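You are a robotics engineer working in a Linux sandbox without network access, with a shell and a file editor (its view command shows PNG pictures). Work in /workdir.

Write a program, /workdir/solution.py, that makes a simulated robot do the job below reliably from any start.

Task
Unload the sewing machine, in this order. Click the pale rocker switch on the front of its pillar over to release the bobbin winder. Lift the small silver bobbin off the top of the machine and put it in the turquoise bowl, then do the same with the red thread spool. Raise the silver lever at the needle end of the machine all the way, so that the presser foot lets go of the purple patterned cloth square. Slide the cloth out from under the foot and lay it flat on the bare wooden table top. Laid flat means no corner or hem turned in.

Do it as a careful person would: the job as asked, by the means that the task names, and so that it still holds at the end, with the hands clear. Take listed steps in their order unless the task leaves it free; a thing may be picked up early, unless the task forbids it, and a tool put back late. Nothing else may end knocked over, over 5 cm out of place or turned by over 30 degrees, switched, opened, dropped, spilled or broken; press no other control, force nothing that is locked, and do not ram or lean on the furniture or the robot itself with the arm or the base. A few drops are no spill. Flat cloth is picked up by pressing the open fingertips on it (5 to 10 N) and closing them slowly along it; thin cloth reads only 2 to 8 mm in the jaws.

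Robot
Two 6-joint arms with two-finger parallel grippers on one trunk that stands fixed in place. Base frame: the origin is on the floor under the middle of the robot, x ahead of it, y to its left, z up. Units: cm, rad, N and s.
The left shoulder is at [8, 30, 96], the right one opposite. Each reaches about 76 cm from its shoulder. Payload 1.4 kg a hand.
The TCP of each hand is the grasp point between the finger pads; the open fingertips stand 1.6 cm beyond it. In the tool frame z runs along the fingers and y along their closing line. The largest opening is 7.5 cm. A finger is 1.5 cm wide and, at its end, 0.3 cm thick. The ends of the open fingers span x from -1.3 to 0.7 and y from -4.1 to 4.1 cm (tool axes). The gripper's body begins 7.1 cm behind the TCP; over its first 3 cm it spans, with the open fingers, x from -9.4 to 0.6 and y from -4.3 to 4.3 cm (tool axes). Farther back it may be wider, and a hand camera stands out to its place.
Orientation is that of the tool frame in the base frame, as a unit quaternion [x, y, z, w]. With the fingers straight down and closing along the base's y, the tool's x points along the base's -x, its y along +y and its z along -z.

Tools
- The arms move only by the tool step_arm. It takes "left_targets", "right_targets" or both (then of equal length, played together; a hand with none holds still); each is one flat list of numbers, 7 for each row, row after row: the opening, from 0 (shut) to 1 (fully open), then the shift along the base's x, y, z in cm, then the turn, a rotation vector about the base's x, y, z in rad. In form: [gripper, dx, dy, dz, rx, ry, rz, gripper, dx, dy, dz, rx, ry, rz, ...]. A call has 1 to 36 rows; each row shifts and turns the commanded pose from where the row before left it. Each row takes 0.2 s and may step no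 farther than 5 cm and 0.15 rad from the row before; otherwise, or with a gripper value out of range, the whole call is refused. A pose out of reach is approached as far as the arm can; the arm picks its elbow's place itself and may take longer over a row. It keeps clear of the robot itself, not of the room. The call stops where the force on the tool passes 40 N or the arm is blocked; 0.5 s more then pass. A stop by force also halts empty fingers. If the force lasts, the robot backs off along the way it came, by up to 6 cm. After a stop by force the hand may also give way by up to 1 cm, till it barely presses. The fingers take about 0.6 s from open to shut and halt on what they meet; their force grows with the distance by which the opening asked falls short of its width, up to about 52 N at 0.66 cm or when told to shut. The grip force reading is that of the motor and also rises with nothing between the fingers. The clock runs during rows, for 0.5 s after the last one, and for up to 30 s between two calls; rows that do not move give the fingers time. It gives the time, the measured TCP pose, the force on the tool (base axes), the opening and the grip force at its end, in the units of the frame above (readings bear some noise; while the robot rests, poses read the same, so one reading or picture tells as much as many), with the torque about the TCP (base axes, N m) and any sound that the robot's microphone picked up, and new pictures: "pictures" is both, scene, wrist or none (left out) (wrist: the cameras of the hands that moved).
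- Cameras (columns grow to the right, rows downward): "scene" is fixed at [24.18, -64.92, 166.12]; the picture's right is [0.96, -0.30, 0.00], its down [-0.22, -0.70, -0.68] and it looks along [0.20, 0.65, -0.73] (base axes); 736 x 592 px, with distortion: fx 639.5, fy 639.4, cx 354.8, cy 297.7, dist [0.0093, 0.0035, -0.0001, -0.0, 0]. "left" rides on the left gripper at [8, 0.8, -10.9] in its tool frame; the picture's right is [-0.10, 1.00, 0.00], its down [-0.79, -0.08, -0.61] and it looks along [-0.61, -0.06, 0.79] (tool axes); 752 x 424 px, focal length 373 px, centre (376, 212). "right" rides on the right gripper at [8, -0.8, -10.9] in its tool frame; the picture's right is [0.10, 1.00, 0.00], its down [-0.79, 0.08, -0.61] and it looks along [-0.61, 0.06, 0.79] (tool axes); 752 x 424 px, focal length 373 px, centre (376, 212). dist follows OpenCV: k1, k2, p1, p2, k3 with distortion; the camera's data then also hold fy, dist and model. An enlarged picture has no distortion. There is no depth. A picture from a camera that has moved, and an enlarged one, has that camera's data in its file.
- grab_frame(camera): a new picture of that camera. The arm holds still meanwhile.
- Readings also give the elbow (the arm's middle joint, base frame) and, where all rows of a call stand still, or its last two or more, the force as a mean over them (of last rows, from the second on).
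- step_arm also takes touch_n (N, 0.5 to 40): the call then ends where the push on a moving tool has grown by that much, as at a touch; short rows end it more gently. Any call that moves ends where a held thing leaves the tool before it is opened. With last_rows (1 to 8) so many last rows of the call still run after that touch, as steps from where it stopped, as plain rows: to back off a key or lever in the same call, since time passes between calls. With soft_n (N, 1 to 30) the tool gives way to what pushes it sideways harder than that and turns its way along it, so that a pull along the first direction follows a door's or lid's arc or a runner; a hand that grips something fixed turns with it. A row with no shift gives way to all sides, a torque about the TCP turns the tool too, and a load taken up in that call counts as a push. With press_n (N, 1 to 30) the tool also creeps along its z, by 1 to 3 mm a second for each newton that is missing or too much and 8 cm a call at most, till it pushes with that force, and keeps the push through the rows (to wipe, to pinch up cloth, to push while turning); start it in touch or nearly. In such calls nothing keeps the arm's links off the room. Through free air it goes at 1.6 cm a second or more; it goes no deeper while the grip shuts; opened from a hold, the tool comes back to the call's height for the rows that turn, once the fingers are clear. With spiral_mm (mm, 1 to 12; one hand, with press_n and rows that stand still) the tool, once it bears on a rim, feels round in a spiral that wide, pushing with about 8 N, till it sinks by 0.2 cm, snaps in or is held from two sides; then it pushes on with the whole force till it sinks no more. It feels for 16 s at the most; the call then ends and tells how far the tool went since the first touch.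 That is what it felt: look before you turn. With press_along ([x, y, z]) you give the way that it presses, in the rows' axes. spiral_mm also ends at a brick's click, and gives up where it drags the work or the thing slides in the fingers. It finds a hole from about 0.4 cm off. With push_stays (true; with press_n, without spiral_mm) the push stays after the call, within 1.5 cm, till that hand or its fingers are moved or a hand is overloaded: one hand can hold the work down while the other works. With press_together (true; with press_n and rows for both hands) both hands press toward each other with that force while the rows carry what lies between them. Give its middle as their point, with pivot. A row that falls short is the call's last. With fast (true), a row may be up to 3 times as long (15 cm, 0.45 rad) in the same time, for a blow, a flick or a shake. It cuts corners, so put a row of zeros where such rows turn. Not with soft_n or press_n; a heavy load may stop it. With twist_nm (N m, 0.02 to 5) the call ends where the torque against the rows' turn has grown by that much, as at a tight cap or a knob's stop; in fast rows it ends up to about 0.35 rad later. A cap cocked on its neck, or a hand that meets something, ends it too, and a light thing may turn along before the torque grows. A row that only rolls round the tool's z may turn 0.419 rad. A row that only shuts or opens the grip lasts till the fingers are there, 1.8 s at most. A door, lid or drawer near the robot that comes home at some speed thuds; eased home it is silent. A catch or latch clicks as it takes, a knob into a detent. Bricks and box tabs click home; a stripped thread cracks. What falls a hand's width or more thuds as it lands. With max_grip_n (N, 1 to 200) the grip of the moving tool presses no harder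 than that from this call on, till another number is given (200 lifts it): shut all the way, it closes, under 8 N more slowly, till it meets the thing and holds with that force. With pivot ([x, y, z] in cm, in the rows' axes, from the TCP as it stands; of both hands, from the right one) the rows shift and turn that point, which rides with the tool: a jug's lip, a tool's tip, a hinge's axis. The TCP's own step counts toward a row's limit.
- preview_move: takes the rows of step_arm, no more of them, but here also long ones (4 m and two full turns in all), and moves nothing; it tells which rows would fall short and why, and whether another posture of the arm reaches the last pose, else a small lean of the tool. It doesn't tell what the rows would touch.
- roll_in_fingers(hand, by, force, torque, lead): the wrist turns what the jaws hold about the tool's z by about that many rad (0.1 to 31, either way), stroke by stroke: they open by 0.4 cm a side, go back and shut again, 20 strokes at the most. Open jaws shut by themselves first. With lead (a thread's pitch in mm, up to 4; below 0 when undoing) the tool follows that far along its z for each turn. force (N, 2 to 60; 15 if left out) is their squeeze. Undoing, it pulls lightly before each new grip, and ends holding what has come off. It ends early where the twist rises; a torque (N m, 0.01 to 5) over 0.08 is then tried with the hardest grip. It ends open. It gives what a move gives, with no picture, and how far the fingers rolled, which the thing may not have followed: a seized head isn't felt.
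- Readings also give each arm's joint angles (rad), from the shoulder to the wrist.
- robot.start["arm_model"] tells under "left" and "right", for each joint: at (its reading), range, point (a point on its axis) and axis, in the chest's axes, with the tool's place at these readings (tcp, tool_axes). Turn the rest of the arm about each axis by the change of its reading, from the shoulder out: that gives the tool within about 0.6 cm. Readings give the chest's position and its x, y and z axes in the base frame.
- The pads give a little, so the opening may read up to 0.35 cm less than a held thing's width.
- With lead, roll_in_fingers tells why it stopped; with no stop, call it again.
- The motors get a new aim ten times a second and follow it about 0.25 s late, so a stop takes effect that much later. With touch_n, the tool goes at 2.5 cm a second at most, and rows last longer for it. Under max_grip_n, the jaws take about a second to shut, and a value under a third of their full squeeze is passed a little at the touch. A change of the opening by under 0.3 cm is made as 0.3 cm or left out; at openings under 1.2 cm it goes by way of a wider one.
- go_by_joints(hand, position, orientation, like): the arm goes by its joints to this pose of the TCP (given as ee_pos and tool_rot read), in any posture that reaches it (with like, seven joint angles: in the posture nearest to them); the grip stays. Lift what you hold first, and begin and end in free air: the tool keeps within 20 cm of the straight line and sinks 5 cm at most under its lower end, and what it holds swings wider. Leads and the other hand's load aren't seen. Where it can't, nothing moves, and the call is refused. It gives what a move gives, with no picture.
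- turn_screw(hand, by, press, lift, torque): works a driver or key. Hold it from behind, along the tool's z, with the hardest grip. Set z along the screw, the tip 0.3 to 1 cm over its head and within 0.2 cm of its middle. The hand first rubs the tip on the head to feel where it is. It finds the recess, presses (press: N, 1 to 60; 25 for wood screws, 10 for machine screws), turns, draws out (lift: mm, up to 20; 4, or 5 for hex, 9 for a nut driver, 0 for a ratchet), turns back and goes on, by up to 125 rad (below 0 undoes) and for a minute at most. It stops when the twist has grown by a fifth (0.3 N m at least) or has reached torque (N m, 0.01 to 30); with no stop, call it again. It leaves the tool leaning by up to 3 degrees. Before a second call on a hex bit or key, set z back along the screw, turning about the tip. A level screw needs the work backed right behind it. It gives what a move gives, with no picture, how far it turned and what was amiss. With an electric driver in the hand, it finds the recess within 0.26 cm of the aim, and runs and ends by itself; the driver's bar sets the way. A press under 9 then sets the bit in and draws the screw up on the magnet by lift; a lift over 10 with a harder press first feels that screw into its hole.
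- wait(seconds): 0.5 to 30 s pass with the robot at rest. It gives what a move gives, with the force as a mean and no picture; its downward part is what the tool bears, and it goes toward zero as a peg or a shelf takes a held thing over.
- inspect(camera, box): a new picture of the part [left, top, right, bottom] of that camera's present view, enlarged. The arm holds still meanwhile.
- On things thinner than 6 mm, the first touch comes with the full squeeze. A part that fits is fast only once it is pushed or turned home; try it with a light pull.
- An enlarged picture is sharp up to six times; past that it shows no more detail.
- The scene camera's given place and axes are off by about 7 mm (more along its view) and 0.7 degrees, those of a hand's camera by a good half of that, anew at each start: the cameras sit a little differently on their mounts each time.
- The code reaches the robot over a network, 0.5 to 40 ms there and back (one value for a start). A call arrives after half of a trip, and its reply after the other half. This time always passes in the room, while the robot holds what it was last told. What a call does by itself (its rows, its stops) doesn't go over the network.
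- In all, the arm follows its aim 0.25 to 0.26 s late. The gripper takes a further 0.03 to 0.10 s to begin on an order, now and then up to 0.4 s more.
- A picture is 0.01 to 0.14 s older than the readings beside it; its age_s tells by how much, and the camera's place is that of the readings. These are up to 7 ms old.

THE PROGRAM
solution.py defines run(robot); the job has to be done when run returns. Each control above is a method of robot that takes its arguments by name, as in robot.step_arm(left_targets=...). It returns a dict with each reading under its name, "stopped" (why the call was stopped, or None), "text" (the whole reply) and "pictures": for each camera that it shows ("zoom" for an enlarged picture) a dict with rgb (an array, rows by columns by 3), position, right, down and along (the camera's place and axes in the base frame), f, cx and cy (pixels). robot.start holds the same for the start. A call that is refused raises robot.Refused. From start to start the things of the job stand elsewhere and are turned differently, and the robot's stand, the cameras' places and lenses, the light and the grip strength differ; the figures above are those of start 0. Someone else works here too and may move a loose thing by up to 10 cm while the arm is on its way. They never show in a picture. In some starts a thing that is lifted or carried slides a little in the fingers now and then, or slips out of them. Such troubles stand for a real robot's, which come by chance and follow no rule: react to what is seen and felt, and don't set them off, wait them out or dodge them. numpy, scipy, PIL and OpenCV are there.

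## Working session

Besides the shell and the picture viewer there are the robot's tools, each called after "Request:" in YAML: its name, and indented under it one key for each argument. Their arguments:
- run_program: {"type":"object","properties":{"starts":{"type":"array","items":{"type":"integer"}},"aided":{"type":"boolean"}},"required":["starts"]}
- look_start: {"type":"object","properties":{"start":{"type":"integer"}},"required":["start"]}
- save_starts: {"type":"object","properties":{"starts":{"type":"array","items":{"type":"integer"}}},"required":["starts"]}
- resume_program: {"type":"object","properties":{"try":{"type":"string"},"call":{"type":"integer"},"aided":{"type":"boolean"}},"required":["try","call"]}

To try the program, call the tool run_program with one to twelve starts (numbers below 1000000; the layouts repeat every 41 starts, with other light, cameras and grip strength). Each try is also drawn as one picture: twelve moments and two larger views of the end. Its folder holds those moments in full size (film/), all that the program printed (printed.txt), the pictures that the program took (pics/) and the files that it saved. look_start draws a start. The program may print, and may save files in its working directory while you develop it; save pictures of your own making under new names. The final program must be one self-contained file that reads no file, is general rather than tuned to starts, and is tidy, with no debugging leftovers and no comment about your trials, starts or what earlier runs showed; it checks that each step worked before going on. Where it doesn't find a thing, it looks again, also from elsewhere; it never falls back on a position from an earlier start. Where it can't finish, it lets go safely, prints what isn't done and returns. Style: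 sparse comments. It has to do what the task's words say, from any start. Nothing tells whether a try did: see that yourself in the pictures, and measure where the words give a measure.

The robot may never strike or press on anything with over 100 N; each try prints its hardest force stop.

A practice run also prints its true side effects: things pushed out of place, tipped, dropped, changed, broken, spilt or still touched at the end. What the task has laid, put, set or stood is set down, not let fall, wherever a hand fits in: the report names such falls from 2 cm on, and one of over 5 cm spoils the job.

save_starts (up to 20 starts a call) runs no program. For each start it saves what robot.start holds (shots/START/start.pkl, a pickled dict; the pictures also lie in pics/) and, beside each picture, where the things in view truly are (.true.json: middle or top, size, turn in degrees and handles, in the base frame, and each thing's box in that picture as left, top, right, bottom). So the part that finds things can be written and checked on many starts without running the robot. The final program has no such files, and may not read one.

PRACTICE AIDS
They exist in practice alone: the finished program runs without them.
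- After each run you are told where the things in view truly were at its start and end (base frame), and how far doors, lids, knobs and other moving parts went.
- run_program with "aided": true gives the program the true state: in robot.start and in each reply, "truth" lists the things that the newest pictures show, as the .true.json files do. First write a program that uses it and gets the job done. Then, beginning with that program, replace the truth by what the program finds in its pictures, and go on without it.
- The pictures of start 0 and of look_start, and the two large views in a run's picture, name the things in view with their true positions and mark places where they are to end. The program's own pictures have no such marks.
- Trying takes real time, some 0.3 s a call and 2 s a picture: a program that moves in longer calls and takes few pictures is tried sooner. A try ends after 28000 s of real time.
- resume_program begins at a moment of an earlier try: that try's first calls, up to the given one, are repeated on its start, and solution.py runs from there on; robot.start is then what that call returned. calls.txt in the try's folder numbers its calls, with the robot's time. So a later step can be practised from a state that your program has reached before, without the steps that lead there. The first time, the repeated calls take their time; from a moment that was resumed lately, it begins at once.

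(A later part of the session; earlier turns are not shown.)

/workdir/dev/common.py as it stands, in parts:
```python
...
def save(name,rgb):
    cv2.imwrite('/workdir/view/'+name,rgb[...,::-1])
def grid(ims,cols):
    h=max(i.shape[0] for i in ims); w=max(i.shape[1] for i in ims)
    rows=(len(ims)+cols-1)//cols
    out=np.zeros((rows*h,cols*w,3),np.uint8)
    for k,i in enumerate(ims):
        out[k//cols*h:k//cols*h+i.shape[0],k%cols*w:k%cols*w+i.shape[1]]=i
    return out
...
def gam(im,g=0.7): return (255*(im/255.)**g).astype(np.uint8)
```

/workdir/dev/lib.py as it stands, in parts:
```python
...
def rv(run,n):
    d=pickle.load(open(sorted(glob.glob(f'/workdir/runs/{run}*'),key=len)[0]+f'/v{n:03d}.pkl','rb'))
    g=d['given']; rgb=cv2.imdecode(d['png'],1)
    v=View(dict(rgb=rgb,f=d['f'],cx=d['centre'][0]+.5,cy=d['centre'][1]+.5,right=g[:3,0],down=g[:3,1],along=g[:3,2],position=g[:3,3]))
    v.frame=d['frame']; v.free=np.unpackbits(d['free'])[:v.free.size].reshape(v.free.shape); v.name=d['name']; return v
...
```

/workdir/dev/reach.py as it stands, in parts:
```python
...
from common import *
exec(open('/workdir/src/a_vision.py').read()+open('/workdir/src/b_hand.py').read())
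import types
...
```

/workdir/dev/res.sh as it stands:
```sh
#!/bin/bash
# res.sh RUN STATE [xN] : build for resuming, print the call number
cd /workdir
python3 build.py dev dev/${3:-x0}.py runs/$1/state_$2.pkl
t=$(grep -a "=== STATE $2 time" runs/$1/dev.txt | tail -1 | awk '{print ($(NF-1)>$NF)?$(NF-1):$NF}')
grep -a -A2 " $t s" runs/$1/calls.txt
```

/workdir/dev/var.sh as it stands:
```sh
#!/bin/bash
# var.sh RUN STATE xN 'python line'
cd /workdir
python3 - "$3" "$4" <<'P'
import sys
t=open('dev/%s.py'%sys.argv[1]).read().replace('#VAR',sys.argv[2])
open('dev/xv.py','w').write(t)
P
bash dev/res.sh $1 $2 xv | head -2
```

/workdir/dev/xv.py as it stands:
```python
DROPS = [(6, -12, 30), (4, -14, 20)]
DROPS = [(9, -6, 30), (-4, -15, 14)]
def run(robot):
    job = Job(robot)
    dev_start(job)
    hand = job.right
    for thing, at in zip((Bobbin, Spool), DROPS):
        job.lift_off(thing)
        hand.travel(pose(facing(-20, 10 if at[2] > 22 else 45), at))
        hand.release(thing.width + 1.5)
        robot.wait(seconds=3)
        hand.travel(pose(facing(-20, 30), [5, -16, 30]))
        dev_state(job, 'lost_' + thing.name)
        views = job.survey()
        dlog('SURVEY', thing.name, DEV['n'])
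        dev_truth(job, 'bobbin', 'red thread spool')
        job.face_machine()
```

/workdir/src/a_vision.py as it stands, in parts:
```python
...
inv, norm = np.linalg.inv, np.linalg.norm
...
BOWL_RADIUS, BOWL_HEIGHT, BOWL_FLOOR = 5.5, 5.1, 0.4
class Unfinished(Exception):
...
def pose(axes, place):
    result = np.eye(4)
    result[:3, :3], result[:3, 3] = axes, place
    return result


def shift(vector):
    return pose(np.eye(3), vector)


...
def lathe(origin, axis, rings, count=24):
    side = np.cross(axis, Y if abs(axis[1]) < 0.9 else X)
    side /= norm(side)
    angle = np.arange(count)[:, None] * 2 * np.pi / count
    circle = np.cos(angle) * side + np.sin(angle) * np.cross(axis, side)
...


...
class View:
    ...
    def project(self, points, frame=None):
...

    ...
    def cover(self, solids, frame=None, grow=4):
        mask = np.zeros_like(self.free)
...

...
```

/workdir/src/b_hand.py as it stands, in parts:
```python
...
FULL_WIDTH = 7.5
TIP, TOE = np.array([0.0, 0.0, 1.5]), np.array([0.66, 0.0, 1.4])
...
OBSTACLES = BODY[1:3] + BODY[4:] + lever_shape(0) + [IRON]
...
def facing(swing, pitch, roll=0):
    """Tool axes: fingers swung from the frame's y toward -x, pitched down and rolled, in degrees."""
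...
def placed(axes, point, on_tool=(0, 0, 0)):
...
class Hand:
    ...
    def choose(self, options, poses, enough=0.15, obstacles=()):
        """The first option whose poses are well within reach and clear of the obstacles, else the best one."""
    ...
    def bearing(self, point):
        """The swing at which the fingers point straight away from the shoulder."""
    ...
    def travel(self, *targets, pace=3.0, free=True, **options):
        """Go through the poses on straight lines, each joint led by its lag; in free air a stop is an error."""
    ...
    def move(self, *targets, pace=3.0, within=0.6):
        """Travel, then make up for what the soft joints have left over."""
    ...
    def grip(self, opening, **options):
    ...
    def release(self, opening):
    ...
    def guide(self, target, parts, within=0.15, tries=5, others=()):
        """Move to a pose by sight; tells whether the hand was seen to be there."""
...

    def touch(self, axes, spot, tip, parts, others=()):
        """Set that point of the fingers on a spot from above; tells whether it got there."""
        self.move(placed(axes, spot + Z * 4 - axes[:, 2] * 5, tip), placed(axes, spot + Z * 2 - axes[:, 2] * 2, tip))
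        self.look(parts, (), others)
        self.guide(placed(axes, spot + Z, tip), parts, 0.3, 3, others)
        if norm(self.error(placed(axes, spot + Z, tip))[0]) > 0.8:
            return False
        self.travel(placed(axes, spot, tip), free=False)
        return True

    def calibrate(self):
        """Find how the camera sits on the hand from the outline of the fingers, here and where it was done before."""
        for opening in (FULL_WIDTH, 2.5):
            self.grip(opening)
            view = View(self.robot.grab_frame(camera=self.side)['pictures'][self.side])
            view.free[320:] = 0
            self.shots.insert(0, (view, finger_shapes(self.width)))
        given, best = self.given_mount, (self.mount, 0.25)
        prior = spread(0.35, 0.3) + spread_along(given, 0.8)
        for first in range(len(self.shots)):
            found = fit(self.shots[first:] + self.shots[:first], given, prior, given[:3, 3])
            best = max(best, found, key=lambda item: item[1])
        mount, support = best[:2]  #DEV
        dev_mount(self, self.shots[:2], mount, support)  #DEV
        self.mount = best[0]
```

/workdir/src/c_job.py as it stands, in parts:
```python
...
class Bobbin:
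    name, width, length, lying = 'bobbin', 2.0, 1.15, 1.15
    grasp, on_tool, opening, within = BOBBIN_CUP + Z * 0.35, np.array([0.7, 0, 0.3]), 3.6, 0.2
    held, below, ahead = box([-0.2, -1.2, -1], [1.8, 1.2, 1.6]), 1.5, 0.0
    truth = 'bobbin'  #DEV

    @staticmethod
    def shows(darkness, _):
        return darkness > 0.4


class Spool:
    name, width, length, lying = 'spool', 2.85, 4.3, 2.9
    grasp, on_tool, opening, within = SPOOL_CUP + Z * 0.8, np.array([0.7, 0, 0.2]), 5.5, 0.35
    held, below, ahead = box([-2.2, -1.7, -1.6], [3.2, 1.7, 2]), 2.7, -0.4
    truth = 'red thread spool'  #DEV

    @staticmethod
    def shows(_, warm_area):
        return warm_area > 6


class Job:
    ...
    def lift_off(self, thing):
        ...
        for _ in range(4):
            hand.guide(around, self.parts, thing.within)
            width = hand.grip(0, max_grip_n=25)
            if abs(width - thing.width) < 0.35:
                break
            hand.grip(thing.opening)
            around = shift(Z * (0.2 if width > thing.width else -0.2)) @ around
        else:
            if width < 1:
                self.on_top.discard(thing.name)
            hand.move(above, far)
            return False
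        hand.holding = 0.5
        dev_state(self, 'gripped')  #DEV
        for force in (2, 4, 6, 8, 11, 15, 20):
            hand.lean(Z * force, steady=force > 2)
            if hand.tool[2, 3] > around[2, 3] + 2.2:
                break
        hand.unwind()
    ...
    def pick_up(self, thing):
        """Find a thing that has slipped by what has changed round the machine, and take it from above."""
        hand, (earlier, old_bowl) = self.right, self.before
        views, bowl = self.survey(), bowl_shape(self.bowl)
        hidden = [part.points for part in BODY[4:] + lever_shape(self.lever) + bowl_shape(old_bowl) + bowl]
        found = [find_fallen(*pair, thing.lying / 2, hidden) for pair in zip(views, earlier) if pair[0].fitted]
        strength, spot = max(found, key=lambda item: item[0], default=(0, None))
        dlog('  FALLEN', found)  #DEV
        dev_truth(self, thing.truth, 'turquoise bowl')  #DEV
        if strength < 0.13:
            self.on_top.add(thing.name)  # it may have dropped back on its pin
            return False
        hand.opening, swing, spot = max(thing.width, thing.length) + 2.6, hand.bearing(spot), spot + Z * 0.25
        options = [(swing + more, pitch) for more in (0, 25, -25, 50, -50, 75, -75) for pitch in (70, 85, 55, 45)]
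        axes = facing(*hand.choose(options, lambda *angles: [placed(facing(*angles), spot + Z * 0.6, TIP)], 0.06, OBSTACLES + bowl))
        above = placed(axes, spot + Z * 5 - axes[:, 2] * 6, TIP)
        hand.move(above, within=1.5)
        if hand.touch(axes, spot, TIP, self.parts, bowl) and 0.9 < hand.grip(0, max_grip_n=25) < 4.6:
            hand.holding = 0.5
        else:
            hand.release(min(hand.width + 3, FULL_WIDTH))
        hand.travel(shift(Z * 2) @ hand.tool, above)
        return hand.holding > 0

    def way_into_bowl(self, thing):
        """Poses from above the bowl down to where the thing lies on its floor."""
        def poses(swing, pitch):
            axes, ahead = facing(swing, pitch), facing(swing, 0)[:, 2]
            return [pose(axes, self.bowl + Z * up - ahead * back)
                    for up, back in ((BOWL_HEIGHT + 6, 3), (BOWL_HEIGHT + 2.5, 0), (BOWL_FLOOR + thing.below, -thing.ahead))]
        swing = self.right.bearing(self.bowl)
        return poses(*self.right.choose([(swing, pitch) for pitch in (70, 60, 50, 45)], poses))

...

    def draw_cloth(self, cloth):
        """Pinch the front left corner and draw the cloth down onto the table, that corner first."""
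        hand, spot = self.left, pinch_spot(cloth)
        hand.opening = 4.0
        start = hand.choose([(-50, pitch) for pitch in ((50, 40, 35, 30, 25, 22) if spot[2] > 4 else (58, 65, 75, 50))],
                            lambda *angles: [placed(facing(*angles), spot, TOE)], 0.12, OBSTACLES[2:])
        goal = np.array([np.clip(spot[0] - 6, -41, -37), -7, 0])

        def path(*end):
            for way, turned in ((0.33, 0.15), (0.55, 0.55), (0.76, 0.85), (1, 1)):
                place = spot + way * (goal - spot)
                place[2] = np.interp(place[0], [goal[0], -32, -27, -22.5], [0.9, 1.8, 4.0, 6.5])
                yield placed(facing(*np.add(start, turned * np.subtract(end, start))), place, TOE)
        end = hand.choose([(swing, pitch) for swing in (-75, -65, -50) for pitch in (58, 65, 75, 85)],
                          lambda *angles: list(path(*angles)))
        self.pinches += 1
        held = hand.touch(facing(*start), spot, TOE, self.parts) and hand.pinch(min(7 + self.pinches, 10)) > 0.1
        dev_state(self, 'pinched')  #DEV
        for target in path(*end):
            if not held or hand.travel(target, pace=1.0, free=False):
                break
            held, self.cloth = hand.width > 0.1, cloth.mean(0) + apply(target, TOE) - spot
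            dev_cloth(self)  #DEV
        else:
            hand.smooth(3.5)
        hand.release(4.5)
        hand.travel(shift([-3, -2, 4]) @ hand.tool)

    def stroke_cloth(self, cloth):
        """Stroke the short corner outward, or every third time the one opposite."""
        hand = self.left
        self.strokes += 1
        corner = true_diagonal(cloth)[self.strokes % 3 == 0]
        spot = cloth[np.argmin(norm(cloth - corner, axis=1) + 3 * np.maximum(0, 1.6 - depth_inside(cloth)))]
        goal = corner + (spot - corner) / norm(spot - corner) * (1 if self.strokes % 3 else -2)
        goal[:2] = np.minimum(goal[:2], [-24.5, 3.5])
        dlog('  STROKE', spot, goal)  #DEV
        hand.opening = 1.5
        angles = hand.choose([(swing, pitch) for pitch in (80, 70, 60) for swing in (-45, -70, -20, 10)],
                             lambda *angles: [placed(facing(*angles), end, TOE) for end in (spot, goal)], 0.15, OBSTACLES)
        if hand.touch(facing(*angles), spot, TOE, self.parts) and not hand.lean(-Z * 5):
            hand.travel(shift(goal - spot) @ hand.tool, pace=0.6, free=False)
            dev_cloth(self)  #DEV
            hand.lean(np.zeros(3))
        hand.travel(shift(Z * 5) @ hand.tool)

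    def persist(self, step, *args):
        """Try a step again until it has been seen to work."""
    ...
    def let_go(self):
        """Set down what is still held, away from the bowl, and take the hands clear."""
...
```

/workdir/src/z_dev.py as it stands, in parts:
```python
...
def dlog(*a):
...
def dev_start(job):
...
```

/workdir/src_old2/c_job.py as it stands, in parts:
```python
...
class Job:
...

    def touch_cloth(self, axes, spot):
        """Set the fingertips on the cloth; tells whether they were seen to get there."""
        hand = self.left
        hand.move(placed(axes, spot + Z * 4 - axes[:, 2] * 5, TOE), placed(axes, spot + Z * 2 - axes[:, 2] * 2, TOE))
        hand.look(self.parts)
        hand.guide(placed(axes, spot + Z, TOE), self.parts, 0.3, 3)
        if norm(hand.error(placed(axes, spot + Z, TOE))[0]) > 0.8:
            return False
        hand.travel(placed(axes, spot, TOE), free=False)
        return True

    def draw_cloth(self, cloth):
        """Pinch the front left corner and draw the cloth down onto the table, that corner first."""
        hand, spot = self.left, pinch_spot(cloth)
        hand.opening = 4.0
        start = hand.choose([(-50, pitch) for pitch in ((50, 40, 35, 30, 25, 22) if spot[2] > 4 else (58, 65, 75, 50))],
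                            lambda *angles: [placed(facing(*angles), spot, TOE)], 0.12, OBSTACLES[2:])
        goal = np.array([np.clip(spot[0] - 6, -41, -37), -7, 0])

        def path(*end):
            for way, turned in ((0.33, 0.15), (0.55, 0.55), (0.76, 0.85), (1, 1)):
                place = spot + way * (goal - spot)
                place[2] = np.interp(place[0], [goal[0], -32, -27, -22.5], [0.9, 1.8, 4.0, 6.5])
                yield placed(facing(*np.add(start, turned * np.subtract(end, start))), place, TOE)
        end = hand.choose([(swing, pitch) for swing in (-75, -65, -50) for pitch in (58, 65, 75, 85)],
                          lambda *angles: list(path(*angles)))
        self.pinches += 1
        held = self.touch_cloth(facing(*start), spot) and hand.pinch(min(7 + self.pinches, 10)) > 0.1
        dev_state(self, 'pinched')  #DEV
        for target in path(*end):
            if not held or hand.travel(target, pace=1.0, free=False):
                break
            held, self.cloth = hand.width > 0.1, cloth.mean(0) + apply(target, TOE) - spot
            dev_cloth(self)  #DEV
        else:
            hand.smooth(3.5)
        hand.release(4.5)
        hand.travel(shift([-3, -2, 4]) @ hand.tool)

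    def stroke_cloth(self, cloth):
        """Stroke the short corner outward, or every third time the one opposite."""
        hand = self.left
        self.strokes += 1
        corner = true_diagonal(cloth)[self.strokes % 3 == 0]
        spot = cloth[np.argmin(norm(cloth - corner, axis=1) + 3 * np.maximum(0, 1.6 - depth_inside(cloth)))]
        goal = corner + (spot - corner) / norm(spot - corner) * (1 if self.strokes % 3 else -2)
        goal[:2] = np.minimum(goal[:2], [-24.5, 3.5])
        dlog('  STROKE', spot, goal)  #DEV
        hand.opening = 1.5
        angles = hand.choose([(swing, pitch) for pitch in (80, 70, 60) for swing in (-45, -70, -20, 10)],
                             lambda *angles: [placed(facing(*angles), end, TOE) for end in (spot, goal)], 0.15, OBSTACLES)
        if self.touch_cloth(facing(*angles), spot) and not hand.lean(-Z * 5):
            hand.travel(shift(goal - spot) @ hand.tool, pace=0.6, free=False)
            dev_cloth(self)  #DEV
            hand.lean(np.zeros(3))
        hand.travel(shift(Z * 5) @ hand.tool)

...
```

```bash
cd /workdir; cat > dev/t31.py <<'E'
from lib import *
ims=[]
for run,n,b in (('041_start102',1,[8.16,-19.39,0]),('041_start102',12,[8.25,-19.54,0])):
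    v=rv(run,n); b=np.array(b)
    inside = v.cover([lathe(b, Z, [(BOWL_HEIGHT, BOWL_RADIUS - 0.9)])], grow=0) & (v.free > 0)
    per_cm, light = v.f / norm(b - v.frame[:3, 3]), v.rgb[..., 1:].mean(-1)
    usual=cv2.medianBlur(light.astype(np.uint8), int(2.4 * per_cm) | 1)
    d=np.log((usual + 6.0) / (light + 6))*inside
    p=v.project(b+Z*2).round().astype(int)
    for x in (gam(v.raw,.75),np.dstack([(d*400).clip(0,255).astype(np.uint8)]*3)):
        im=np.pad(x,((150,150),(150,150),(0,0)))[p[1]+30:p[1]+270,p[0]+30:p[0]+270][::-1,::-1]
        ims.append(cv2.resize(im,None,fx=1.5,fy=1.5))
save('a.png',grid(ims,4))
E
python3 dev/t31.py
```

```text
(no output)
```

View /workdir/view/a.png

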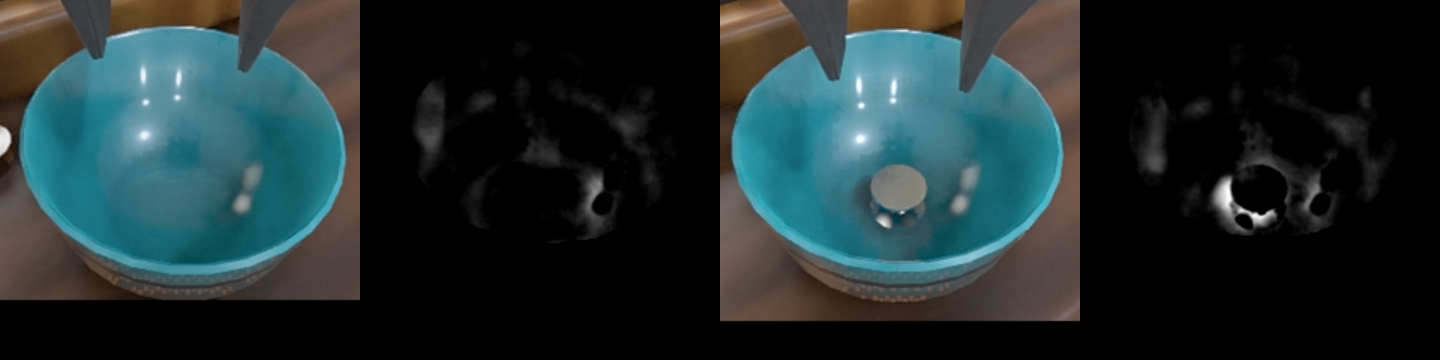

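Request:
resume_program:
  try: "040_start104"
  call: 46
  aided: true

```text
start 104: the program crashed; ended at 280 s after 184 calls; force stops 0; side effects: bobbin on the floor; picture: runs/042_start104/film.png
truly, at the start (base frame, cm): bobbin winder clutch middle [62.8, -15.0, 95.0], turned to 16.0 degrees (shut 0.0, open 16.0); bobbin middle [66.8, -13.1, 101.2], turned -135.0 degrees; turquoise bowl middle [55.9, -28.3, 78.5], turned 48.0 degrees; red thread spool middle [61.5, -7.8, 102.4], turned -135.0 degrees; unsewn pot holder middle [48.2, 3.2, 81.8], its own corners [[38.8, 3.6, 81.9], [47.7, -5.6, 81.8], [57.2, 2.8, 81.8], [48.4, 12.0, 81.8]], 100% lying open; mending table top [33.2, 21.9, 76.0], turned -45.0 degrees; iron heat dial middle [37.8, 35.7, 83.9], turned to 0.0 degrees (shut 0.0, open 270.0); iron middle [36.8, 36.8, 83.6], turned -45.0 degrees; blue thread spool middle [63.6, -35.4, 78.2], turned -135.0 degrees; stitch length knob middle [62.4, -15.4, 89.0], turned to 0.0 degrees (shut 0.0, open 180.0); presser foot middle [49.2, 5.4, 83.7], slid to 1.2 (shut 0.0, open 1.2); iron cord middle [25.3, 59.9, 80.9]; thread tension knob middle [45.7, 2.6, 94.5], turned to 0.0 degrees (shut 0.0, open 240.0); sewing machine middle [58.0, -4.2, 88.7], turned -45.0 degrees; sewing machine flywheel middle [70.4, -16.6, 96.5], turned to -0.0 degrees (shut 0.0, open 360.0); thread drawer middle [62.5, -23.8, 62.8], slid to 0.0 (shut 0.0, open 32.8)
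truly, at the end (base frame, cm): bobbin winder clutch middle [62.8, -15.0, 95.1], turned to 0.0 degrees (shut 0.0, open 16.0); turquoise bowl middle [55.9, -28.3, 78.5], turned 48.0 degrees; red thread spool middle [61.5, -7.8, 102.4], turned -135.0 degrees; presser foot lever middle [46.3, 9.1, 90.3], turned to 50.0 degrees (shut 0.0, open 50.0); unsewn pot holder middle [48.2, 3.2, 81.8], its own corners [[38.8, 3.6, 81.9], [47.7, -5.6, 81.8], [57.2, 2.8, 81.8], [48.4, 12.0, 81.8]], 100% lying open; mending table top [33.2, 21.9, 76.0], turned -45.0 degrees; sewing machine flywheel middle [70.4, -16.6, 96.5], turned to -0.0 degrees (shut 0.0, open 360.0); stitch length knob middle [62.4, -15.4, 89.0], turned to 0.0 degrees (shut 0.0, open 180.0); sewing machine crank middle [74.9, -21.2, 91.2], turned to -0.0 degrees (shut 0.0, open 360.0); sewing machine middle [58.0, -4.2, 88.7], turned -45.0 degrees; iron heat dial middle [37.8, 35.7, 83.9], turned to 0.0 degrees (shut 0.0, open 270.0); thread tension knob middle [45.7, 2.6, 94.5], turned to 0.0 degrees (shut 0.0, open 240.0); iron middle [36.8, 36.8, 83.6], turned -45.0 degrees; presser foot middle [49.2, 5.4, 83.7], slid to 1.2 (shut 0.0, open 1.2); blue thread spool middle [63.6, -35.4, 78.2], turned -135.0 degrees; iron cord middle [25.3, 59.9, 80.9]
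truly, parts that move: bobbin winder clutch turns from 0 (shut) to 16 (open) degrees: 16 at the start, 0 to 16 on the way, 0 at the end; iron heat dial turns from 0 (shut) to 270 (open) degrees: 0 at the start, 0 to 0 on the way, 0 at the end; stitch length knob turns from 0 (shut) to 180 (open) degrees: 0 at the start, 0 to 0 on the way, 0 at the end; presser foot slides from 0 (shut) to 12 (open) mm: 12 at the start, 12 to 12 on the way, 12 at the end; thread tension knob turns from 0 (shut) to 240 (open) degrees: 0 at the start, 0 to 0 on the way, 0 at the end; sewing machine flywheel turns from 0 (shut) to 360 (open) degrees: -0 at the start, -0 to -0 on the way, -0 at the end; thread drawer slides from 0 (shut) to 328 (open) mm: 0 at the start, 0 to 0 on the way, 0 at the end; presser foot lever turns from 0 (shut) to 50 (open) degrees: 50 at the start, 50 to 50 on the way, 50 at the end
Traceback (most recent call last):
  File "solution.py", line 1456, in run
    job.persist(job.unload, thing)
    ~~~~~~~~~~~^^^^^^^^^^^^^^^^^^^
  File "solution.py", line 1288, in persist
    raise Unfinished('it failed again and again')
<run_path>.Unfinished: it failed again and again
```

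```bash
cd /workdir; grep -a -E "FALLEN|TRUTH|CONTENTS|RETRY|SLIP|BLOCK|max_grip" runs/042_start104/dev.txt | cut -c1-210 | head -40; grep -a -n "TRUTH\|STATE" runs/040_start104/dev.txt | cut -c1-120;  grep -a -n "TRUTH\|STATE" runs/039_start102/dev.txt | cut -c1-120
```

```text
  CONTENTS (np.float64(0.26164349255756664), np.float64(0.0))
  FALLEN [(np.float32(0.02532583), array([ 11.38, -10.  ,   0.  ])), (np.float32(0.032044232), array([ 12.06, -10.  ,   0.  ])), (np.float32(0.4975531), array([  7.44, -24.19,   0.  ]))]
  TRUTH bobbin [  7.14 -24.68   0.6 ] {'tilt': 180} 
  TRUTH turquoise bowl [ 15.56 -18.53   2.5 ] {'tilt': 0} 
t88.3 r 3 d [0. 0. 0.] 0 {'max_grip_n': 25} -> [  7.41 -23.88   1.87] pitch 69 w 0.0 g 8.4 F [-0.21 -0.64  0.7 ] 
RETRY
  CONTENTS (np.float64(0.2571192149522586), np.float64(0.0))
  FALLEN [(np.float32(0.035510145), array([ 11.83, -10.  ,   0.  ])), (np.float32(0.034047186), array([ 11.96, -10.  ,   0.  ])), (np.float32(0.49734953), array([  7.39, -24.2 ,   0.  ]))]
  TRUTH bobbin [  7.14 -24.68   0.6 ] {'tilt': 180} 
  TRUTH turquoise bowl [ 15.56 -18.53   2.5 ] {'tilt': 0} 
t112.3 r 3 d [0. 0. 0.] 0 {'max_grip_n': 25} -> [  7.14 -24.28   1.72] pitch 70 w 1.8 g 21.5 F [ 0.86 -0.84  3.5 ] 
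SLIPPED
  CONTENTS (np.float64(0.24576235576163807), np.float64(0.0))
  FALLEN [(np.float32(0.032850206), array([-5.32, -0.25,  5.5 ])), (np.float32(0.024508307), array([ 14.1, -10. ,   0. ])), (np.float32(0.06968364), array([-17.69, -13.85,   0.  ]))]
  TRUTH turquoise bowl [ 15.56 -18.53   2.5 ] {'tilt': 0} 
RETRY
t143.2 r 3 d [0. 0. 0.] 0 {'max_grip_n': 25} -> [12.6  -0.4  26.11] pitch 6 w 0.0 g 0.0 F [ 0.29 -0.56 -0.3 ] 
t148.2 r 3 d [0. 0. 0.] 0 {'max_grip_n': 25} -> [12.39 -0.43 25.77] pitch 7 w 0.0 g 7.4 F [-0.06 -1.06 -1.1 ] 
t151.9 r 3 d [0. 0. 0.] 0 {'max_grip_n': 25} -> [12.37 -0.42 25.78] pitch 7 w 0.0 g 39.6 F [ 0.49  0.07 -0.8 ] 
t156.1 r 3 d [0. 0. 0.] 0 {'max_grip_n': 25} -> [12.32 -0.39 25.59] pitch 8 w 2.7 g 26.3 F [-0.83 -1.85 -0.3 ] 
RETRY
t173.3 r 3 d [0. 0. 0.] 0 {'max_grip_n': 25} -> [12.38 -0.41 26.01] pitch 7 w 0.0 g 9.0 F [-0.83 -2.55 -0.5 ] 
t177.5 r 3 d [0. 0. 0.] 0 {'max_grip_n': 25} -> [12.35 -0.4  26.02] pitch 7 w 0.0 g 10.8 F [ 0.01 -1.7  -0.7 ] 
t182.5 r 3 d [0. 0. 0.] 0 {'max_grip_n': 25} -> [12.27 -0.4  25.75] pitch 7 w 0.0 g 9.3 F [-1.05 -1.78 -0.9 ] 
t186.6 r 3 d [0. 0. 0.] 0 {'max_grip_n': 25} -> [12.27 -0.49 25.46] pitch 8 w 2.7 g 26.8 F [-0.91 -1.78 -0.7 ] 
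RETRY
t200.6 r 3 d [0. 0. 0.] 0 {'max_grip_n': 25} -> [12.36 -0.34 26.08] pitch 6 w 0.0 g 7.1 F [1.13 0.72 0.6 ] 
t205.6 r 3 d [0. 0. 0.] 0 {'max_grip_n': 25} -> [12.35 -0.33 26.02] pitch 7 w 0.0 g 0.1 F [-1.12 -1.85 -0.7 ] 
t210.6 r 3 d [0. 0. 0.] 0 {'max_grip_n': 25} -> [12.39 -0.39 25.83] pitch 7 w 0.0 g 5.4 F [-0.97 -3.12 -1.  ] 
t214.9 r 3 d [0. 0. 0.] 0 {'max_grip_n': 25} -> [12.31 -0.41 25.52] pitch 8 w 2.67 g 25.7 F [-0.97 -3.12 -0.6 ] 
RETRY
t226.8 r 3 d [0. 0. 0.] 0 {'max_grip_n': 25} -> [12.38 -0.23 26.03] pitch 7 w 0.0 g 13.9 F [-0.27 -0.99  0.8 ] 
t231.7 r 3 d [0. 0. 0.] 0 {'max_grip_n': 25} -> [12.39 -0.32 25.82] pitch 7 w 0.0 g 39.3 F [-0.56 -0.43 -0.5 ] 
t235.7 r 3 d [0. 0. 0.] 0 {'max_grip_n': 25} -> [12.4  -0.34 25.81] pitch 7 w 0.0 g 9.5 F [ 0.08 -0.78  0.2 ] 
t239.8 r 3 d [0. 0. 0.] 0 {'max_grip_n': 25} -> [12.34 -0.45 25.35] pitch 9 w 2.7 g 23.3 F [-0.77 -0.78 -0.2 ] 
RETRY
t255.0 r 3 d [0. 0. 0.] 0 {'max_grip_n': 25} -> [12.36 -0.44 25.93] pitch 8 w 0.0 g 40.2 F [-1.05 -0.93 -1.6 ] 
t259.0 r 3 d [0. 0. 0.] 0 {'max_grip_n': 25} -> [12.38 -0.41 25.92] pitch 8 w 0.0 g 9.6 F [ 0.99  0.57 -0.9 ] 
t271.4 r 3 d [0. 0. 0.] 0 {'max_grip_n': 25} -> [12.39 -0.19 25.54] pitch 5 w 2.7 g 26.9 F [-0.44  1.69  0.6 ] 
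t276.3 r 3 d [0. 0. 0.] 0 {'max_grip_n': 25} -> [12.43 -0.18 25.76] pitch 4 w 0.0 g 6.1 F [-1.41 -0.15 -0.5 ] 
17:=== STATE gripped time 50.1 0
20:  TRUTH bobbin [12.8   0.49 30.2 ] {'tilt': 4} 
28:=== STATE lost_bobbin time 65.0 0
45:  TRUTH bobbin [  7.14 -24.68   0.6 ] {'tilt': 180} 
46:  TRUTH red thread spool [ 5.02 -0.07 26.4 ] {'tilt': 0} 
68:=== STATE gripped3 time 87.6 0
71:  TRUTH red thread spool [ 5.3   0.64 32.1 ] {'tilt': 2} 
79:=== STATE lost_spool time 101.0 0
96:  TRUTH bobbin [  7.14 -24.68   0.6 ] {'tilt': 180} 
97:  TRUTH red thread spool [-17.18 -81.39 -74.2 ] {'tilt': 93} 
22:=== STATE gripped time 52.2 0
25:  TRUTH bobbin [12.8   0.64 30.1 ] {'tilt': 6} 
33:=== STATE lost_bobbin time 66.3 0
50:  TRUTH bobbin [  5.94 -12.87   0.6 ] {'tilt': 0} 
51:  TRUTH red thread spool [ 5.02 -0.07 26.4 ] {'tilt': 0} 
80:=== STATE gripped3 time 92.8 0
83:  TRUTH red thread spool [ 5.3   0.35 31.3 ] {'tilt': 3} 
91:=== STATE lost_spool time 107.5 0
108:  TRUTH bobbin [  5.94 -12.87   0.6 ] {'tilt': 0} 
```

```bash
cd /workdir; grep -a -h "max_grip_n': 25" runs/037_start*/dev.txt | sed 's/.* w \([0-9.]*\) .*/\1/' | tr '\n' ' '; echo; grep -a -v "err " runs/042_start104/dev.txt | sed -n 22,34p | cut -c1-170
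python3 - <<'E'
p='src/c_job.py'; t=open(p).read()
t=t.replace("name, width, length, lying = 'bobbin', 2.0, 1.15, 1.15","name, width, length, lying = 'bobbin', 2.0, 1.15, 0.9")
t=t.replace("name, width, length, lying = 'spool', 2.85, 4.3, 2.9","name, width, length, lying = 'spool', 2.85, 4.25, 1.5")
t=t.replace("thing.lying / 2, hidden","thing.lying, hidden")
t=t.replace("""            if width < 1:
                self.on_top.discard(thing.name)
""","""            self.on_top.discard(thing.name)
""")
a=t.index("        hand.opening, swing, spot = max(thing.width"); b=t.index("    def way_into_bowl")
t=t[:a]+'''        hand.opening, swing = max(thing.width, thing.length) + 2.6, hand.bearing(spot)

        def poses(swing, pitch):
            axes = facing(swing, pitch)
            return [placed(axes, spot + Z * up - axes[:, 2] * back, TIP + X * 0.15) for up, back in ((5, 6), (2, 2), (0.35, 0))]
        options = [(swing + more, pitch) for more in (0, 25, -25, 50, -50, 75, -75) for pitch in (70, 85, 55, 45)]
        far, near, around = poses(*hand.choose(options, poses, 0.05, OBSTACLES + bowl))
        hand.move(far, within=1.5)
        hand.guide(near, self.parts, 0.4, 2, bowl)
        hand.guide(around, self.parts, 0.25, 3, bowl)
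        width = hand.grip(0, max_grip_n=25)
        if min(abs(width - thing.width), abs(width - thing.length)) < 0.17:
            hand.holding = 0.5
        else:
            hand.grip(min(width + 3, FULL_WIDTH))
        hand.travel(near, far)
        return hand.holding > 0

'''+t[b:]
t=t.replace("hand.touch(facing(*start), spot, TOE, self.parts)","self.touch_cloth(facing(*start), spot)").replace("hand.touch(facing(*angles), spot, TOE, self.parts)","self.touch_cloth(facing(*angles), spot)")
old=open('src_old2/c_job.py').read()
t=t.replace("    def draw_cloth(self",old[old.index('    def touch_cloth(self'):old.index('    def draw_cloth(self')]+"    def draw_cloth(self")
open(p,'w').write(t)
p='src/b_hand.py'; t=open(p).read()
a=t.index("    def touch(self"); b=t.index("    def calibrate")
t=t[:a]+t[b:]
open(p,'w').write(t)
E
cat > dev/x10.py <<'E'
THINGS = [Bobbin]
#VAR
def run(robot):
    job = Job(robot)
    dev_start(job)
    try:
        for thing in THINGS:
            job.persist(job.unload, thing)
    except Unfinished as e:
        print(e)
        job.let_go()
E
bash dev/res.sh 040_start104 lost_bobbin x10
```

```text
2.0 2.85 1.99 2.86 2.0 2.85 1.98 2.87 1.98 2.85 1.98 2.84 2.0 2.86 1.98 2.86 1.93 2.8 2.02 2.85 
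  chose (np.float64(0.08356300481367178), (np.float64(-39.23363903546908), 70))
t78.8 r 8 d [  8.94  -4.46 -12.62] 12  -> [  5.79 -26.15  12.38] pitch 70 w 4.58 g 0.1 F [-2.88 -2.64 -0.3 ] 
t80.3 r 5 d [ 0.84  0.24 -7.2 ] 1  -> [  6.67 -25.19   5.77] pitch 70 w 4.58 g 0.0 F [-1.41 -0.15  1.3 ] 
  look v6 q 0.57 moved [-0.   -0.39  0.02] joints [-0.1 -0.1  0.3  1.6 -0.4  1.6] at [  6.69 -25.59   5.77]
t82.0 r 5 d [ 1.6   0.54 -2.74] 1  -> [  7.32 -24.62   2.57] pitch 70 w 4.58 g 0.0 F [-2.24 -2.85  1.8 ] 
  look v7 q 1.00 moved [-0.   -0.68 -0.01] joints [-0.2 -0.1  0.3  1.6 -0.4  1.6] at [  7.32 -25.25   2.56]
t83.2 r 3 d [0.77 0.75 0.44] 3  -> [  7.45 -24.26   2.85] pitch 68 w 4.58 g 0.1 F [-0.96 -3.4   1.  ] 
t84.3 r 3 d [-0.94 -0.03 -0.25] 2  -> [  7.06 -24.64   2.6 ] pitch 69 w 4.58 g 0.0 F [-0.76 -2.06  0.6 ] 
  look v8 q 0.97 moved [-0.   -0.13 -0.01] joints [-0.2 -0.1  0.3  1.6 -0.4  1.6] at [  7.06 -24.71   2.6 ]
t85.6 r 3 d [ 0.71  0.13 -1.07] 2  -> [  7.22 -24.25   1.84] pitch 70 w 4.58 g 0.0 F [-2.8  -3.42  2.1 ] 
t88.3 r 3 d [0. 0. 0.] 0 {'max_grip_n': 25} -> [  7.41 -23.88   1.87] pitch 69 w 0.0 g 8.4 F [-0.21 -0.64  0.7 ] 
t89.8 r 3 d [0. 0. 0.] 0  -> [  7.39 -23.86   1.86] pitch 69 w 3.0 g 0.3 F [-0.2  -0.92  1.7 ] 
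t91.5 r 6 d [-2.53 -0.69 11.47] 1  -> [  5.84 -26.32  12.3 ] pitch 70 w 3.0 g 0.1 F [ 0.84  0.71 -1.7 ] 
1466 lines
46 65.0 s step_arm
47 67.7 s step_arm
48 67.7 s grab_frame
```

Request:
resume_program:
  try: "040_start104"
  call: 46
  aided: true

```text
start 104: the program ran to its end; ended at 97 s after 28 calls; force stops 0; side effects: none; picture: runs/043_start104/film.png
truly, at the start (base frame, cm): bobbin winder clutch middle [62.8, -15.0, 95.0], turned to 16.0 degrees (shut 0.0, open 16.0); bobbin middle [66.8, -13.1, 101.2], turned -135.0 degrees; turquoise bowl middle [55.9, -28.3, 78.5], turned 48.0 degrees; red thread spool middle [61.5, -7.8, 102.4], turned -135.0 degrees; unsewn pot holder middle [48.2, 3.2, 81.8], its own corners [[38.8, 3.6, 81.9], [47.7, -5.6, 81.8], [57.2, 2.8, 81.8], [48.4, 12.0, 81.8]], 100% lying open; mending table top [33.2, 21.9, 76.0], turned -45.0 degrees; iron heat dial middle [37.8, 35.7, 83.9], turned to 0.0 degrees (shut 0.0, open 270.0); iron middle [36.8, 36.8, 83.6], turned -45.0 degrees; blue thread spool middle [63.6, -35.4, 78.2], turned -135.0 degrees; stitch length knob middle [62.4, -15.4, 89.0], turned to 0.0 degrees (shut 0.0, open 180.0); presser foot middle [49.2, 5.4, 83.7], slid to 1.2 (shut 0.0, open 1.2); iron cord middle [25.3, 59.9, 80.9]; thread tension knob middle [45.7, 2.6, 94.5], turned to 0.0 degrees (shut 0.0, open 240.0); sewing machine middle [58.0, -4.2, 88.7], turned -45.0 degrees; sewing machine flywheel middle [70.4, -16.6, 96.5], turned to -0.0 degrees (shut 0.0, open 360.0); thread drawer middle [62.5, -23.8, 62.8], slid to 0.0 (shut 0.0, open 32.8)
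truly, at the end (base frame, cm): bobbin winder clutch middle [62.8, -15.0, 95.1], turned to 0.0 degrees (shut 0.0, open 16.0); bobbin middle [55.7, -28.4, 77.0], turned -18.0 degrees; turquoise bowl middle [55.9, -28.3, 78.5], turned 48.0 degrees; red thread spool middle [61.5, -7.8, 102.4], turned -135.0 degrees; presser foot lever middle [46.3, 9.1, 90.3], turned to 50.0 degrees (shut 0.0, open 50.0); unsewn pot holder middle [48.2, 3.2, 81.8], its own corners [[38.8, 3.6, 81.9], [47.7, -5.6, 81.8], [57.2, 2.8, 81.8], [48.4, 12.0, 81.8]], 100% lying open; mending table top [33.2, 21.9, 76.0], turned -45.0 degrees; blue thread spool middle [63.6, -35.4, 78.2], turned -135.0 degrees; stitch length knob middle [62.4, -15.4, 89.0], turned to 0.0 degrees (shut 0.0, open 180.0); sewing machine flywheel middle [70.4, -16.6, 96.5], turned to 0.0 degrees (shut 0.0, open 360.0); sewing machine crank middle [74.9, -21.2, 91.2], turned to 0.0 degrees (shut 0.0, open 360.0); iron heat dial middle [37.8, 35.7, 83.9], turned to 0.0 degrees (shut 0.0, open 270.0); sewing machine middle [58.0, -4.2, 88.7], turned -45.0 degrees; thread drawer middle [62.5, -23.8, 62.8], slid to 0.0 (shut 0.0, open 32.8); iron middle [36.8, 36.8, 83.6], turned -45.0 degrees; thread tension knob middle [45.7, 2.6, 94.5], turned to 0.0 degrees (shut 0.0, open 240.0)
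truly, parts that move: bobbin winder clutch turns from 0 (shut) to 16 (open) degrees: 16 at the start, 0 to 16 on the way, 0 at the end; iron heat dial turns from 0 (shut) to 270 (open) degrees: 0 at the start, 0 to 0 on the way, 0 at the end; stitch length knob turns from 0 (shut) to 180 (open) degrees: 0 at the start, 0 to 0 on the way, 0 at the end; presser foot slides from 0 (shut) to 12 (open) mm: 12 at the start, 12 to 12 on the way, 12 at the end; thread tension knob turns from 0 (shut) to 240 (open) degrees: 0 at the start, 0 to 0 on the way, 0 at the end; sewing machine flywheel turns from 0 (shut) to 360 (open) degrees: -0 at the start, -0 to -0 on the way, 0 at the end; thread drawer slides from 0 (shut) to 328 (open) mm: 0 at the start, 0 to 0 on the way, 0 at the end; presser foot lever turns from 0 (shut) to 50 (open) degrees: 50 at the start, 50 to 50 on the way, 50 at the end
```

```bash
cd /workdir; grep -a -v "err " runs/043_start104/dev.txt | sed -n 19,44p | cut -c1-170
```

```text
  FALLEN [(np.float32(0.021646503), array([-3.25,  0.86,  5.5 ])), (np.float32(0.020854877), array([-47.89, -12.03,   0.  ])), (np.float32(0.47960487), array([  7.27, -24
  TRUTH bobbin [  7.14 -24.68   0.6 ] {'tilt': 180} 
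  TRUTH turquoise bowl [ 15.56 -18.53   2.5 ] {'tilt': 0} 
  chose (np.float64(0.06613942308310446), (np.float64(-39.12994915863986), 70))
t78.8 r 8 d [  8.87  -4.34 -12.75] 11  -> [  5.86 -26.08  12.28] pitch 70 w 4.58 g 0.1 F [-2.8  -2.99 -0.7 ] 
t80.7 r 7 d [ 0.85  0.35 -7.18] 1  -> [  6.66 -25.11   5.51] pitch 69 w 4.58 g 0.0 F [-1.34 -0.22  1.5 ] 
  look v6 q 0.65 moved [-0.   -0.42  0.  ] joints [-0.1 -0.1  0.2  1.6 -0.4  1.6] at [  6.67 -25.54   5.49]
t82.0 r 3 d [0.23 0.46 0.04] 2  -> [  6.53 -25.26   5.3 ] pitch 69 w 4.58 g 0.0 F [-0.08  0.92  1.9 ] 
  look v7 q 0.80 moved [-0.   -0.18  0.01] joints [-0.1 -0.1  0.2  1.6 -0.4  1.6] at [  6.53 -25.42   5.32]
t83.6 r 5 d [ 1.25  0.24 -3.57] 2  -> [  7.09 -24.68   1.86] pitch 70 w 4.58 g 0.2 F [-1.94 -4.4   1.3 ] 
  look v8 q 0.59 moved [ 0.   -0.02 -0.06] joints [-0.1 -0.1  0.2  1.6 -0.4  1.6] at [  7.09 -24.63   1.8 ]
t86.0 r 3 d [0. 0. 0.] 0 {'max_grip_n': 25} -> [  7.25 -24.48   1.81] pitch 70 w 1.95 g 25.7 F [-2.24 -2.85  1.7 ] 
t88.0 r 7 d [-2.19 -0.26 11.08] 1  -> [  5.8  -26.08  11.83] pitch 70 w 1.95 g 25.2 F [ 0.92 -0.2  -2.  ] 
  chose (np.float64(0.3820649312387454), (np.float64(-42.38809176720233), 70))
t89.7 r 6 d [ 9.2  -2.03 -1.73] 4  -> [ 13.56 -20.66  11.08] pitch 70 w 1.93 g 24.7 F [-4.85 -3.93 -1.1 ] 
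  look v9 q 0.99 moved [-0.04  0.22  0.08] joints [-0.1 -0.1  0.2  1.6 -0.4  1.6] at [ 13.52 -20.3   11.16]
  bowl [ 15.63 -18.65   0.  ]
  turquoise 0.9256373937677054
t91.4 r 5 d [ 2.91 -0.27 -3.66] 1  -> [ 15.64 -18.55   7.5 ] pitch 70 w 1.93 g 24.7 F [-2.53 -2.14 -0.2 ] 
  look v10 q 0.95 moved [ 0.02 -0.02 -0.09] joints [-0.1 -0.1  0.2  1.6 -0.4  1.6] at [ 15.67 -18.55   7.4 ]
  bowl [ 15.61 -18.66   0.  ]
  turquoise 0.9232769154772119
t93.3 r 6 d [-0.42  0.07 -5.88] 1  -> [ 15.83 -18.53   2.19] pitch 69 w 1.93 g 23.9 F [-0.22  0.49  2.  ] 
  look v11 q 0.60 moved [ 0.01 -0.02 -0.05] joints [-0.1 -0.1  0.2  1.6 -0.4  1.6] at [ 15.84 -18.53   2.14]
  bowl None
  turquoise 0.8861222884458294
```

```bash
cd /workdir; cat > dev/x11.py <<'E'
DROPS = [(6, -12, 30), (4, -14, 20)]
#VAR
def run(robot):
    job = Job(robot)
    dev_start(job)
    hand = job.right
    try:
        for thing, at in zip((Bobbin, Spool), DROPS):
            job.lift_off(thing)
            if at == 'moved':
                job.bowl = job.bowl + [-7, 1, 0]
            elif at == 'fail':
                raise Unfinished('test')
            else:
                at = job.bowl + Z * 16 if at == 'bowl' else at
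                hand.travel(pose(facing(-25, 10 if at[2] > 22 else 45), at))
                hand.release(thing.width + 1.5)
                hand.travel(shift([-1, -4, 5]) @ hand.tool)
            job.persist(job.unload, thing)
            dlog('DONE', thing.name)
    except Unfinished as e:
        print(e)
        job.let_go()
E
bash dev/var.sh 037_start108 3 x11 'DROPS=[(6,-6,30),(-6,-15,6)]'
```

```text
1478 lines
31 43.3 s step_arm
```

Request:
resume_program:
  try: "037_start108"
  call: 31
  aided: true

```text
start 108: the program ran to its end; ended at 321 s after 229 calls; force stops 1, the hardest at 40 N; side effects: bobbin on the floor; yoghurt bowl broken; picture: runs/044_start108/film.png
truly, at the start (base frame, cm): bobbin winder clutch middle [76.9, -22.1, 95.0], turned to 16.0 degrees (shut 0.0, open 16.0); bobbin middle [81.0, -20.2, 101.2], turned -135.0 degrees; turquoise bowl middle [61.8, -31.3, 78.5], turned 55.0 degrees; red thread spool middle [75.7, -14.8, 102.4], turned -135.0 degrees; presser foot lever middle [60.4, 2.1, 90.3], turned to 50.0 degrees (shut 0.0, open 50.0); unsewn pot holder middle [62.3, -3.8, 81.8], its own corners [[52.9, -3.5, 81.9], [61.8, -12.7, 81.8], [71.4, -4.3, 81.8], [62.5, 5.0, 81.8]], 100% lying open; mending table top [47.4, 14.8, 76.0], turned -45.0 degrees; iron heat dial middle [52.0, 28.6, 83.9], turned to 0.0 degrees (shut 0.0, open 270.0); iron middle [50.9, 29.7, 83.6], turned -45.0 degrees; iron cord middle [39.4, 52.8, 80.9]; thread tension knob middle [59.9, -4.5, 94.5], turned to 0.0 degrees (shut 0.0, open 240.0); creased tea towel middle [8.7, 40.8, 77.5], its own corners [[-13.3, 44.4, 77.5], [10.4, 20.7, 77.5], [28.8, 36.6, 77.5], [5.0, 60.4, 77.5]], 100% lying open; table ironing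 board middle [8.5, 41.0, 76.7], turned -45.0 degrees; presser foot middle [63.4, -1.7, 83.7], slid to 1.2 (shut 0.0, open 1.2); stitch length knob middle [76.5, -22.5, 89.0], turned to 0.0 degrees (shut 0.0, open 180.0); sewing machine middle [72.1, -11.3, 88.7], turned -45.0 degrees
truly, at the end (base frame, cm): bobbin winder clutch middle [76.9, -22.1, 95.1], turned to 0.0 degrees (shut 0.0, open 16.0); turquoise bowl middle [-1682.6, -3105.8, -6002.0], turned 170.0 degrees; red thread spool middle [76.2, -35.4, 77.5], turned 136.0 degrees; presser foot lever middle [60.4, 2.1, 90.3], turned to 50.0 degrees (shut 0.0, open 50.0); unsewn pot holder middle [62.3, -3.8, 81.8], its own corners [[52.9, -3.5, 81.9], [61.8, -12.7, 81.8], [71.4, -4.3, 81.8], [62.5, 5.0, 81.8]], 100% lying open; mending table top [47.4, 14.8, 76.0], turned -45.0 degrees; blue thread spool middle [77.8, -42.4, 78.2], turned -135.0 degrees; stitch length knob middle [76.5, -22.5, 89.0], turned to 0.0 degrees (shut 0.0, open 180.0); thread drawer middle [76.7, -30.8, 62.8], slid to 0.0 (shut 0.0, open 32.8); sewing machine middle [72.1, -11.3, 88.7], turned -45.0 degrees; sewing machine crank middle [89.1, -28.3, 91.2], turned to 0.0 degrees (shut 0.0, open 360.0); sewing machine flywheel middle [84.5, -23.7, 96.5], turned to 0.0 degrees (shut 0.0, open 360.0); iron plug middle [41.6, 60.0, 99.0], turned -45.0 degrees; presser foot middle [63.4, -1.7, 83.7], slid to 1.2 (shut 0.0, open 1.2); iron heat dial middle [52.0, 28.6, 83.9], turned to 0.0 degrees (shut 0.0, open 270.0); iron cord middle [39.4, 52.8, 80.9]
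truly, parts that move: bobbin winder clutch turns from 0 (shut) to 16 (open) degrees: 16 at the start, -0 to 16 on the way, 0 at the end; presser foot lever turns from 0 (shut) to 50 (open) degrees: 50 at the start, 50 to 50 on the way, 50 at the end; iron heat dial turns from 0 (shut) to 270 (open) degrees: 0 at the start, 0 to 0 on the way, 0 at the end; thread tension knob turns from 0 (shut) to 240 (open) degrees: 0 at the start, 0 to 0 on the way, 0 at the end; presser foot slides from 0 (shut) to 12 (open) mm: 12 at the start, 12 to 12 on the way, 12 at the end; stitch length knob turns from 0 (shut) to 180 (open) degrees: 0 at the start, 0 to 0 on the way, 0 at the end; sewing machine flywheel turns from 0 (shut) to 360 (open) degrees: -0 at the start, -0 to -0 on the way, 0 at the end; sewing machine crank turns from 0 (shut) to 360 (open) degrees: -0 at the start, -0 to -0 on the way, 0 at the end
it failed again and again
```

```bash
cd /workdir; cat > dev/rec.sh <<'E'
grep -a -E "FALLEN|TRUTH (b|r)|CONTENTS|RETRY|SLIP|BLOCK|max_grip|DONE" runs/$1*/dev.txt | sed 's/np.float[0-9]*//g; s/array//g; s/  */ /g' | cut -c1-170 | head -${2:-40}
E
bash dev/rec.sh 044; bash dev/var.sh 037_start101 3 x11 'DROPS=["bowl",(0,-7,11)]'
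```

```text
t57.5 r 3 d [0. 0. 0.] 0 {'max_grip_n': 25} -> [11.98 -0.71 25.99] pitch -7 w 1.93 g 22.1 F [-3.52 -4.69 -0.5 ] 
 TRUTH bobbin [12.37 0.07 31.4 ] {'tilt': 7} 
 CONTENTS ((0.23688822024579853), (0.0))
 FALLEN [((0.03120206), ([ 4.19, -5.88, 5.5 ])), ((0.81310505), ([-25.16, -12.6 , 0. ])), ((0.022383377), ([ 4.8 , -9.26, 5.5 ]))]
 TRUTH bobbin [-25.1 -12.09 1. ] {'tilt': 90} 
t89.5 r 3 d [0. 0. 0.] 0 {'max_grip_n': 25} -> [-25.04 -12.76 1.9 ] pitch 69 w 2.02 g 21.3 F [-0.25 -3.18 1.7 ] 
 TRUTH bobbin [ 7.07 -21.07 1.4 ] {'tilt': 90} 
 CONTENTS ((0.8895910196116291), (0.015230092136903534))
DONE bobbin
t117.0 r 3 d [0. 0. 0.] 0 {'max_grip_n': 25} -> [ 4.63 -0.27 26.84] pitch 8 w 2.83 g 21.5 F [-2.11 -4.71 -0.3 ] 
 TRUTH red thread spool [ 5.16 0.49 32. ] {'tilt': 5} 
 CONTENTS ((0.8676567239792441), (0.01527423949815491))
 FALLEN [((0.72593015), ([ 19.57, -14.62, 0. ])), ((0.6920756), ([ 20.12, -14.52, 0. ])), ((0.51731473), ([ 19.99, -16.42, 0. ]))]
 TRUTH red thread spool [ 19.94 -14.14 1.5 ] {'tilt': 90} 
BLOCKED
 CONTENTS ((0.6609500307698057), (68.61461417997127))
 FALLEN [((0.72842157), ([ 19.6, -14.6, 0. ])), ((0.66716653), ([ 20.29, -14.65, 0. ])), ((0.46912694), ([ 20.06, -16.43, 0. ]))]
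 TRUTH red thread spool [ 19.94 -14.14 1.5 ] {'tilt': 90} 
BLOCKED
 CONTENTS ((0.5322490936422194), (74.52781793420381))
 FALLEN [((0.7171391), ([ 19.54, -14.66, 0. ])), ((0.69906044), ([ 20.14, -14.5 , 0. ])), ((0.47569135), ([ 20.04, -16.44, 0. ]))]
 TRUTH red thread spool [ 19.94 -14.14 1.5 ] {'tilt': 90} 
BLOCKED
 CONTENTS ((0.6577325226477093), (72.28523154948778))
 FALLEN [((0.72898626), ([ 19.61, -14.61, 0. ])), ((0.67079616), ([ 20.47, -14.56, 0. ])), ((0.47495407), ([ 20.07, -16.49, 0. ]))]
 TRUTH red thread spool [ 19.94 -14.14 1.5 ] {'tilt': 90} 
BLOCKED
 CONTENTS ((0.6695490854504247), (54.050838272071694))
 FALLEN [((0.716643), ([ 19.56, -14.68, 0. ])), ((0.69449246), ([ 20.15, -14.45, 0. ])), ((0.48017985), ([ 20.08, -16.45, 0. ]))]
 TRUTH red thread spool [ 19.94 -14.14 1.5 ] {'tilt': 90} 
BLOCKED
 CONTENTS ((0.6321243387702874), (61.21906038401862))
 FALLEN [((0.7176781), ([ 19.61, -14.66, 0. ])), ((0.65525943), ([ 20.32, -14.67, 0. ])), ((0.4644458), ([ 20.12, -16.51, 0. ]))]
 TRUTH red thread spool [ 19.94 -14.14 1.5 ] {'tilt': 90} 
BLOCKED
 CONTENTS ((0.682280711410069), (71.5273694868635))
 FALLEN [((0.7176119), ([ 19.63, -14.64, 0. ])), ((0.67087793), ([ 20.38, -14.66, 0. ])), ((0.4858302), ([ 19.85, -16.1 , 0. ]))]
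 TRUTH red thread spool [ 19.94 -14.14 1.5 ] {'tilt': 90} 
BLOCKED
 CONTENTS ((0.6613066639369751), (53.955203536481505))
1478 lines
29 41.9 s step_arm
```

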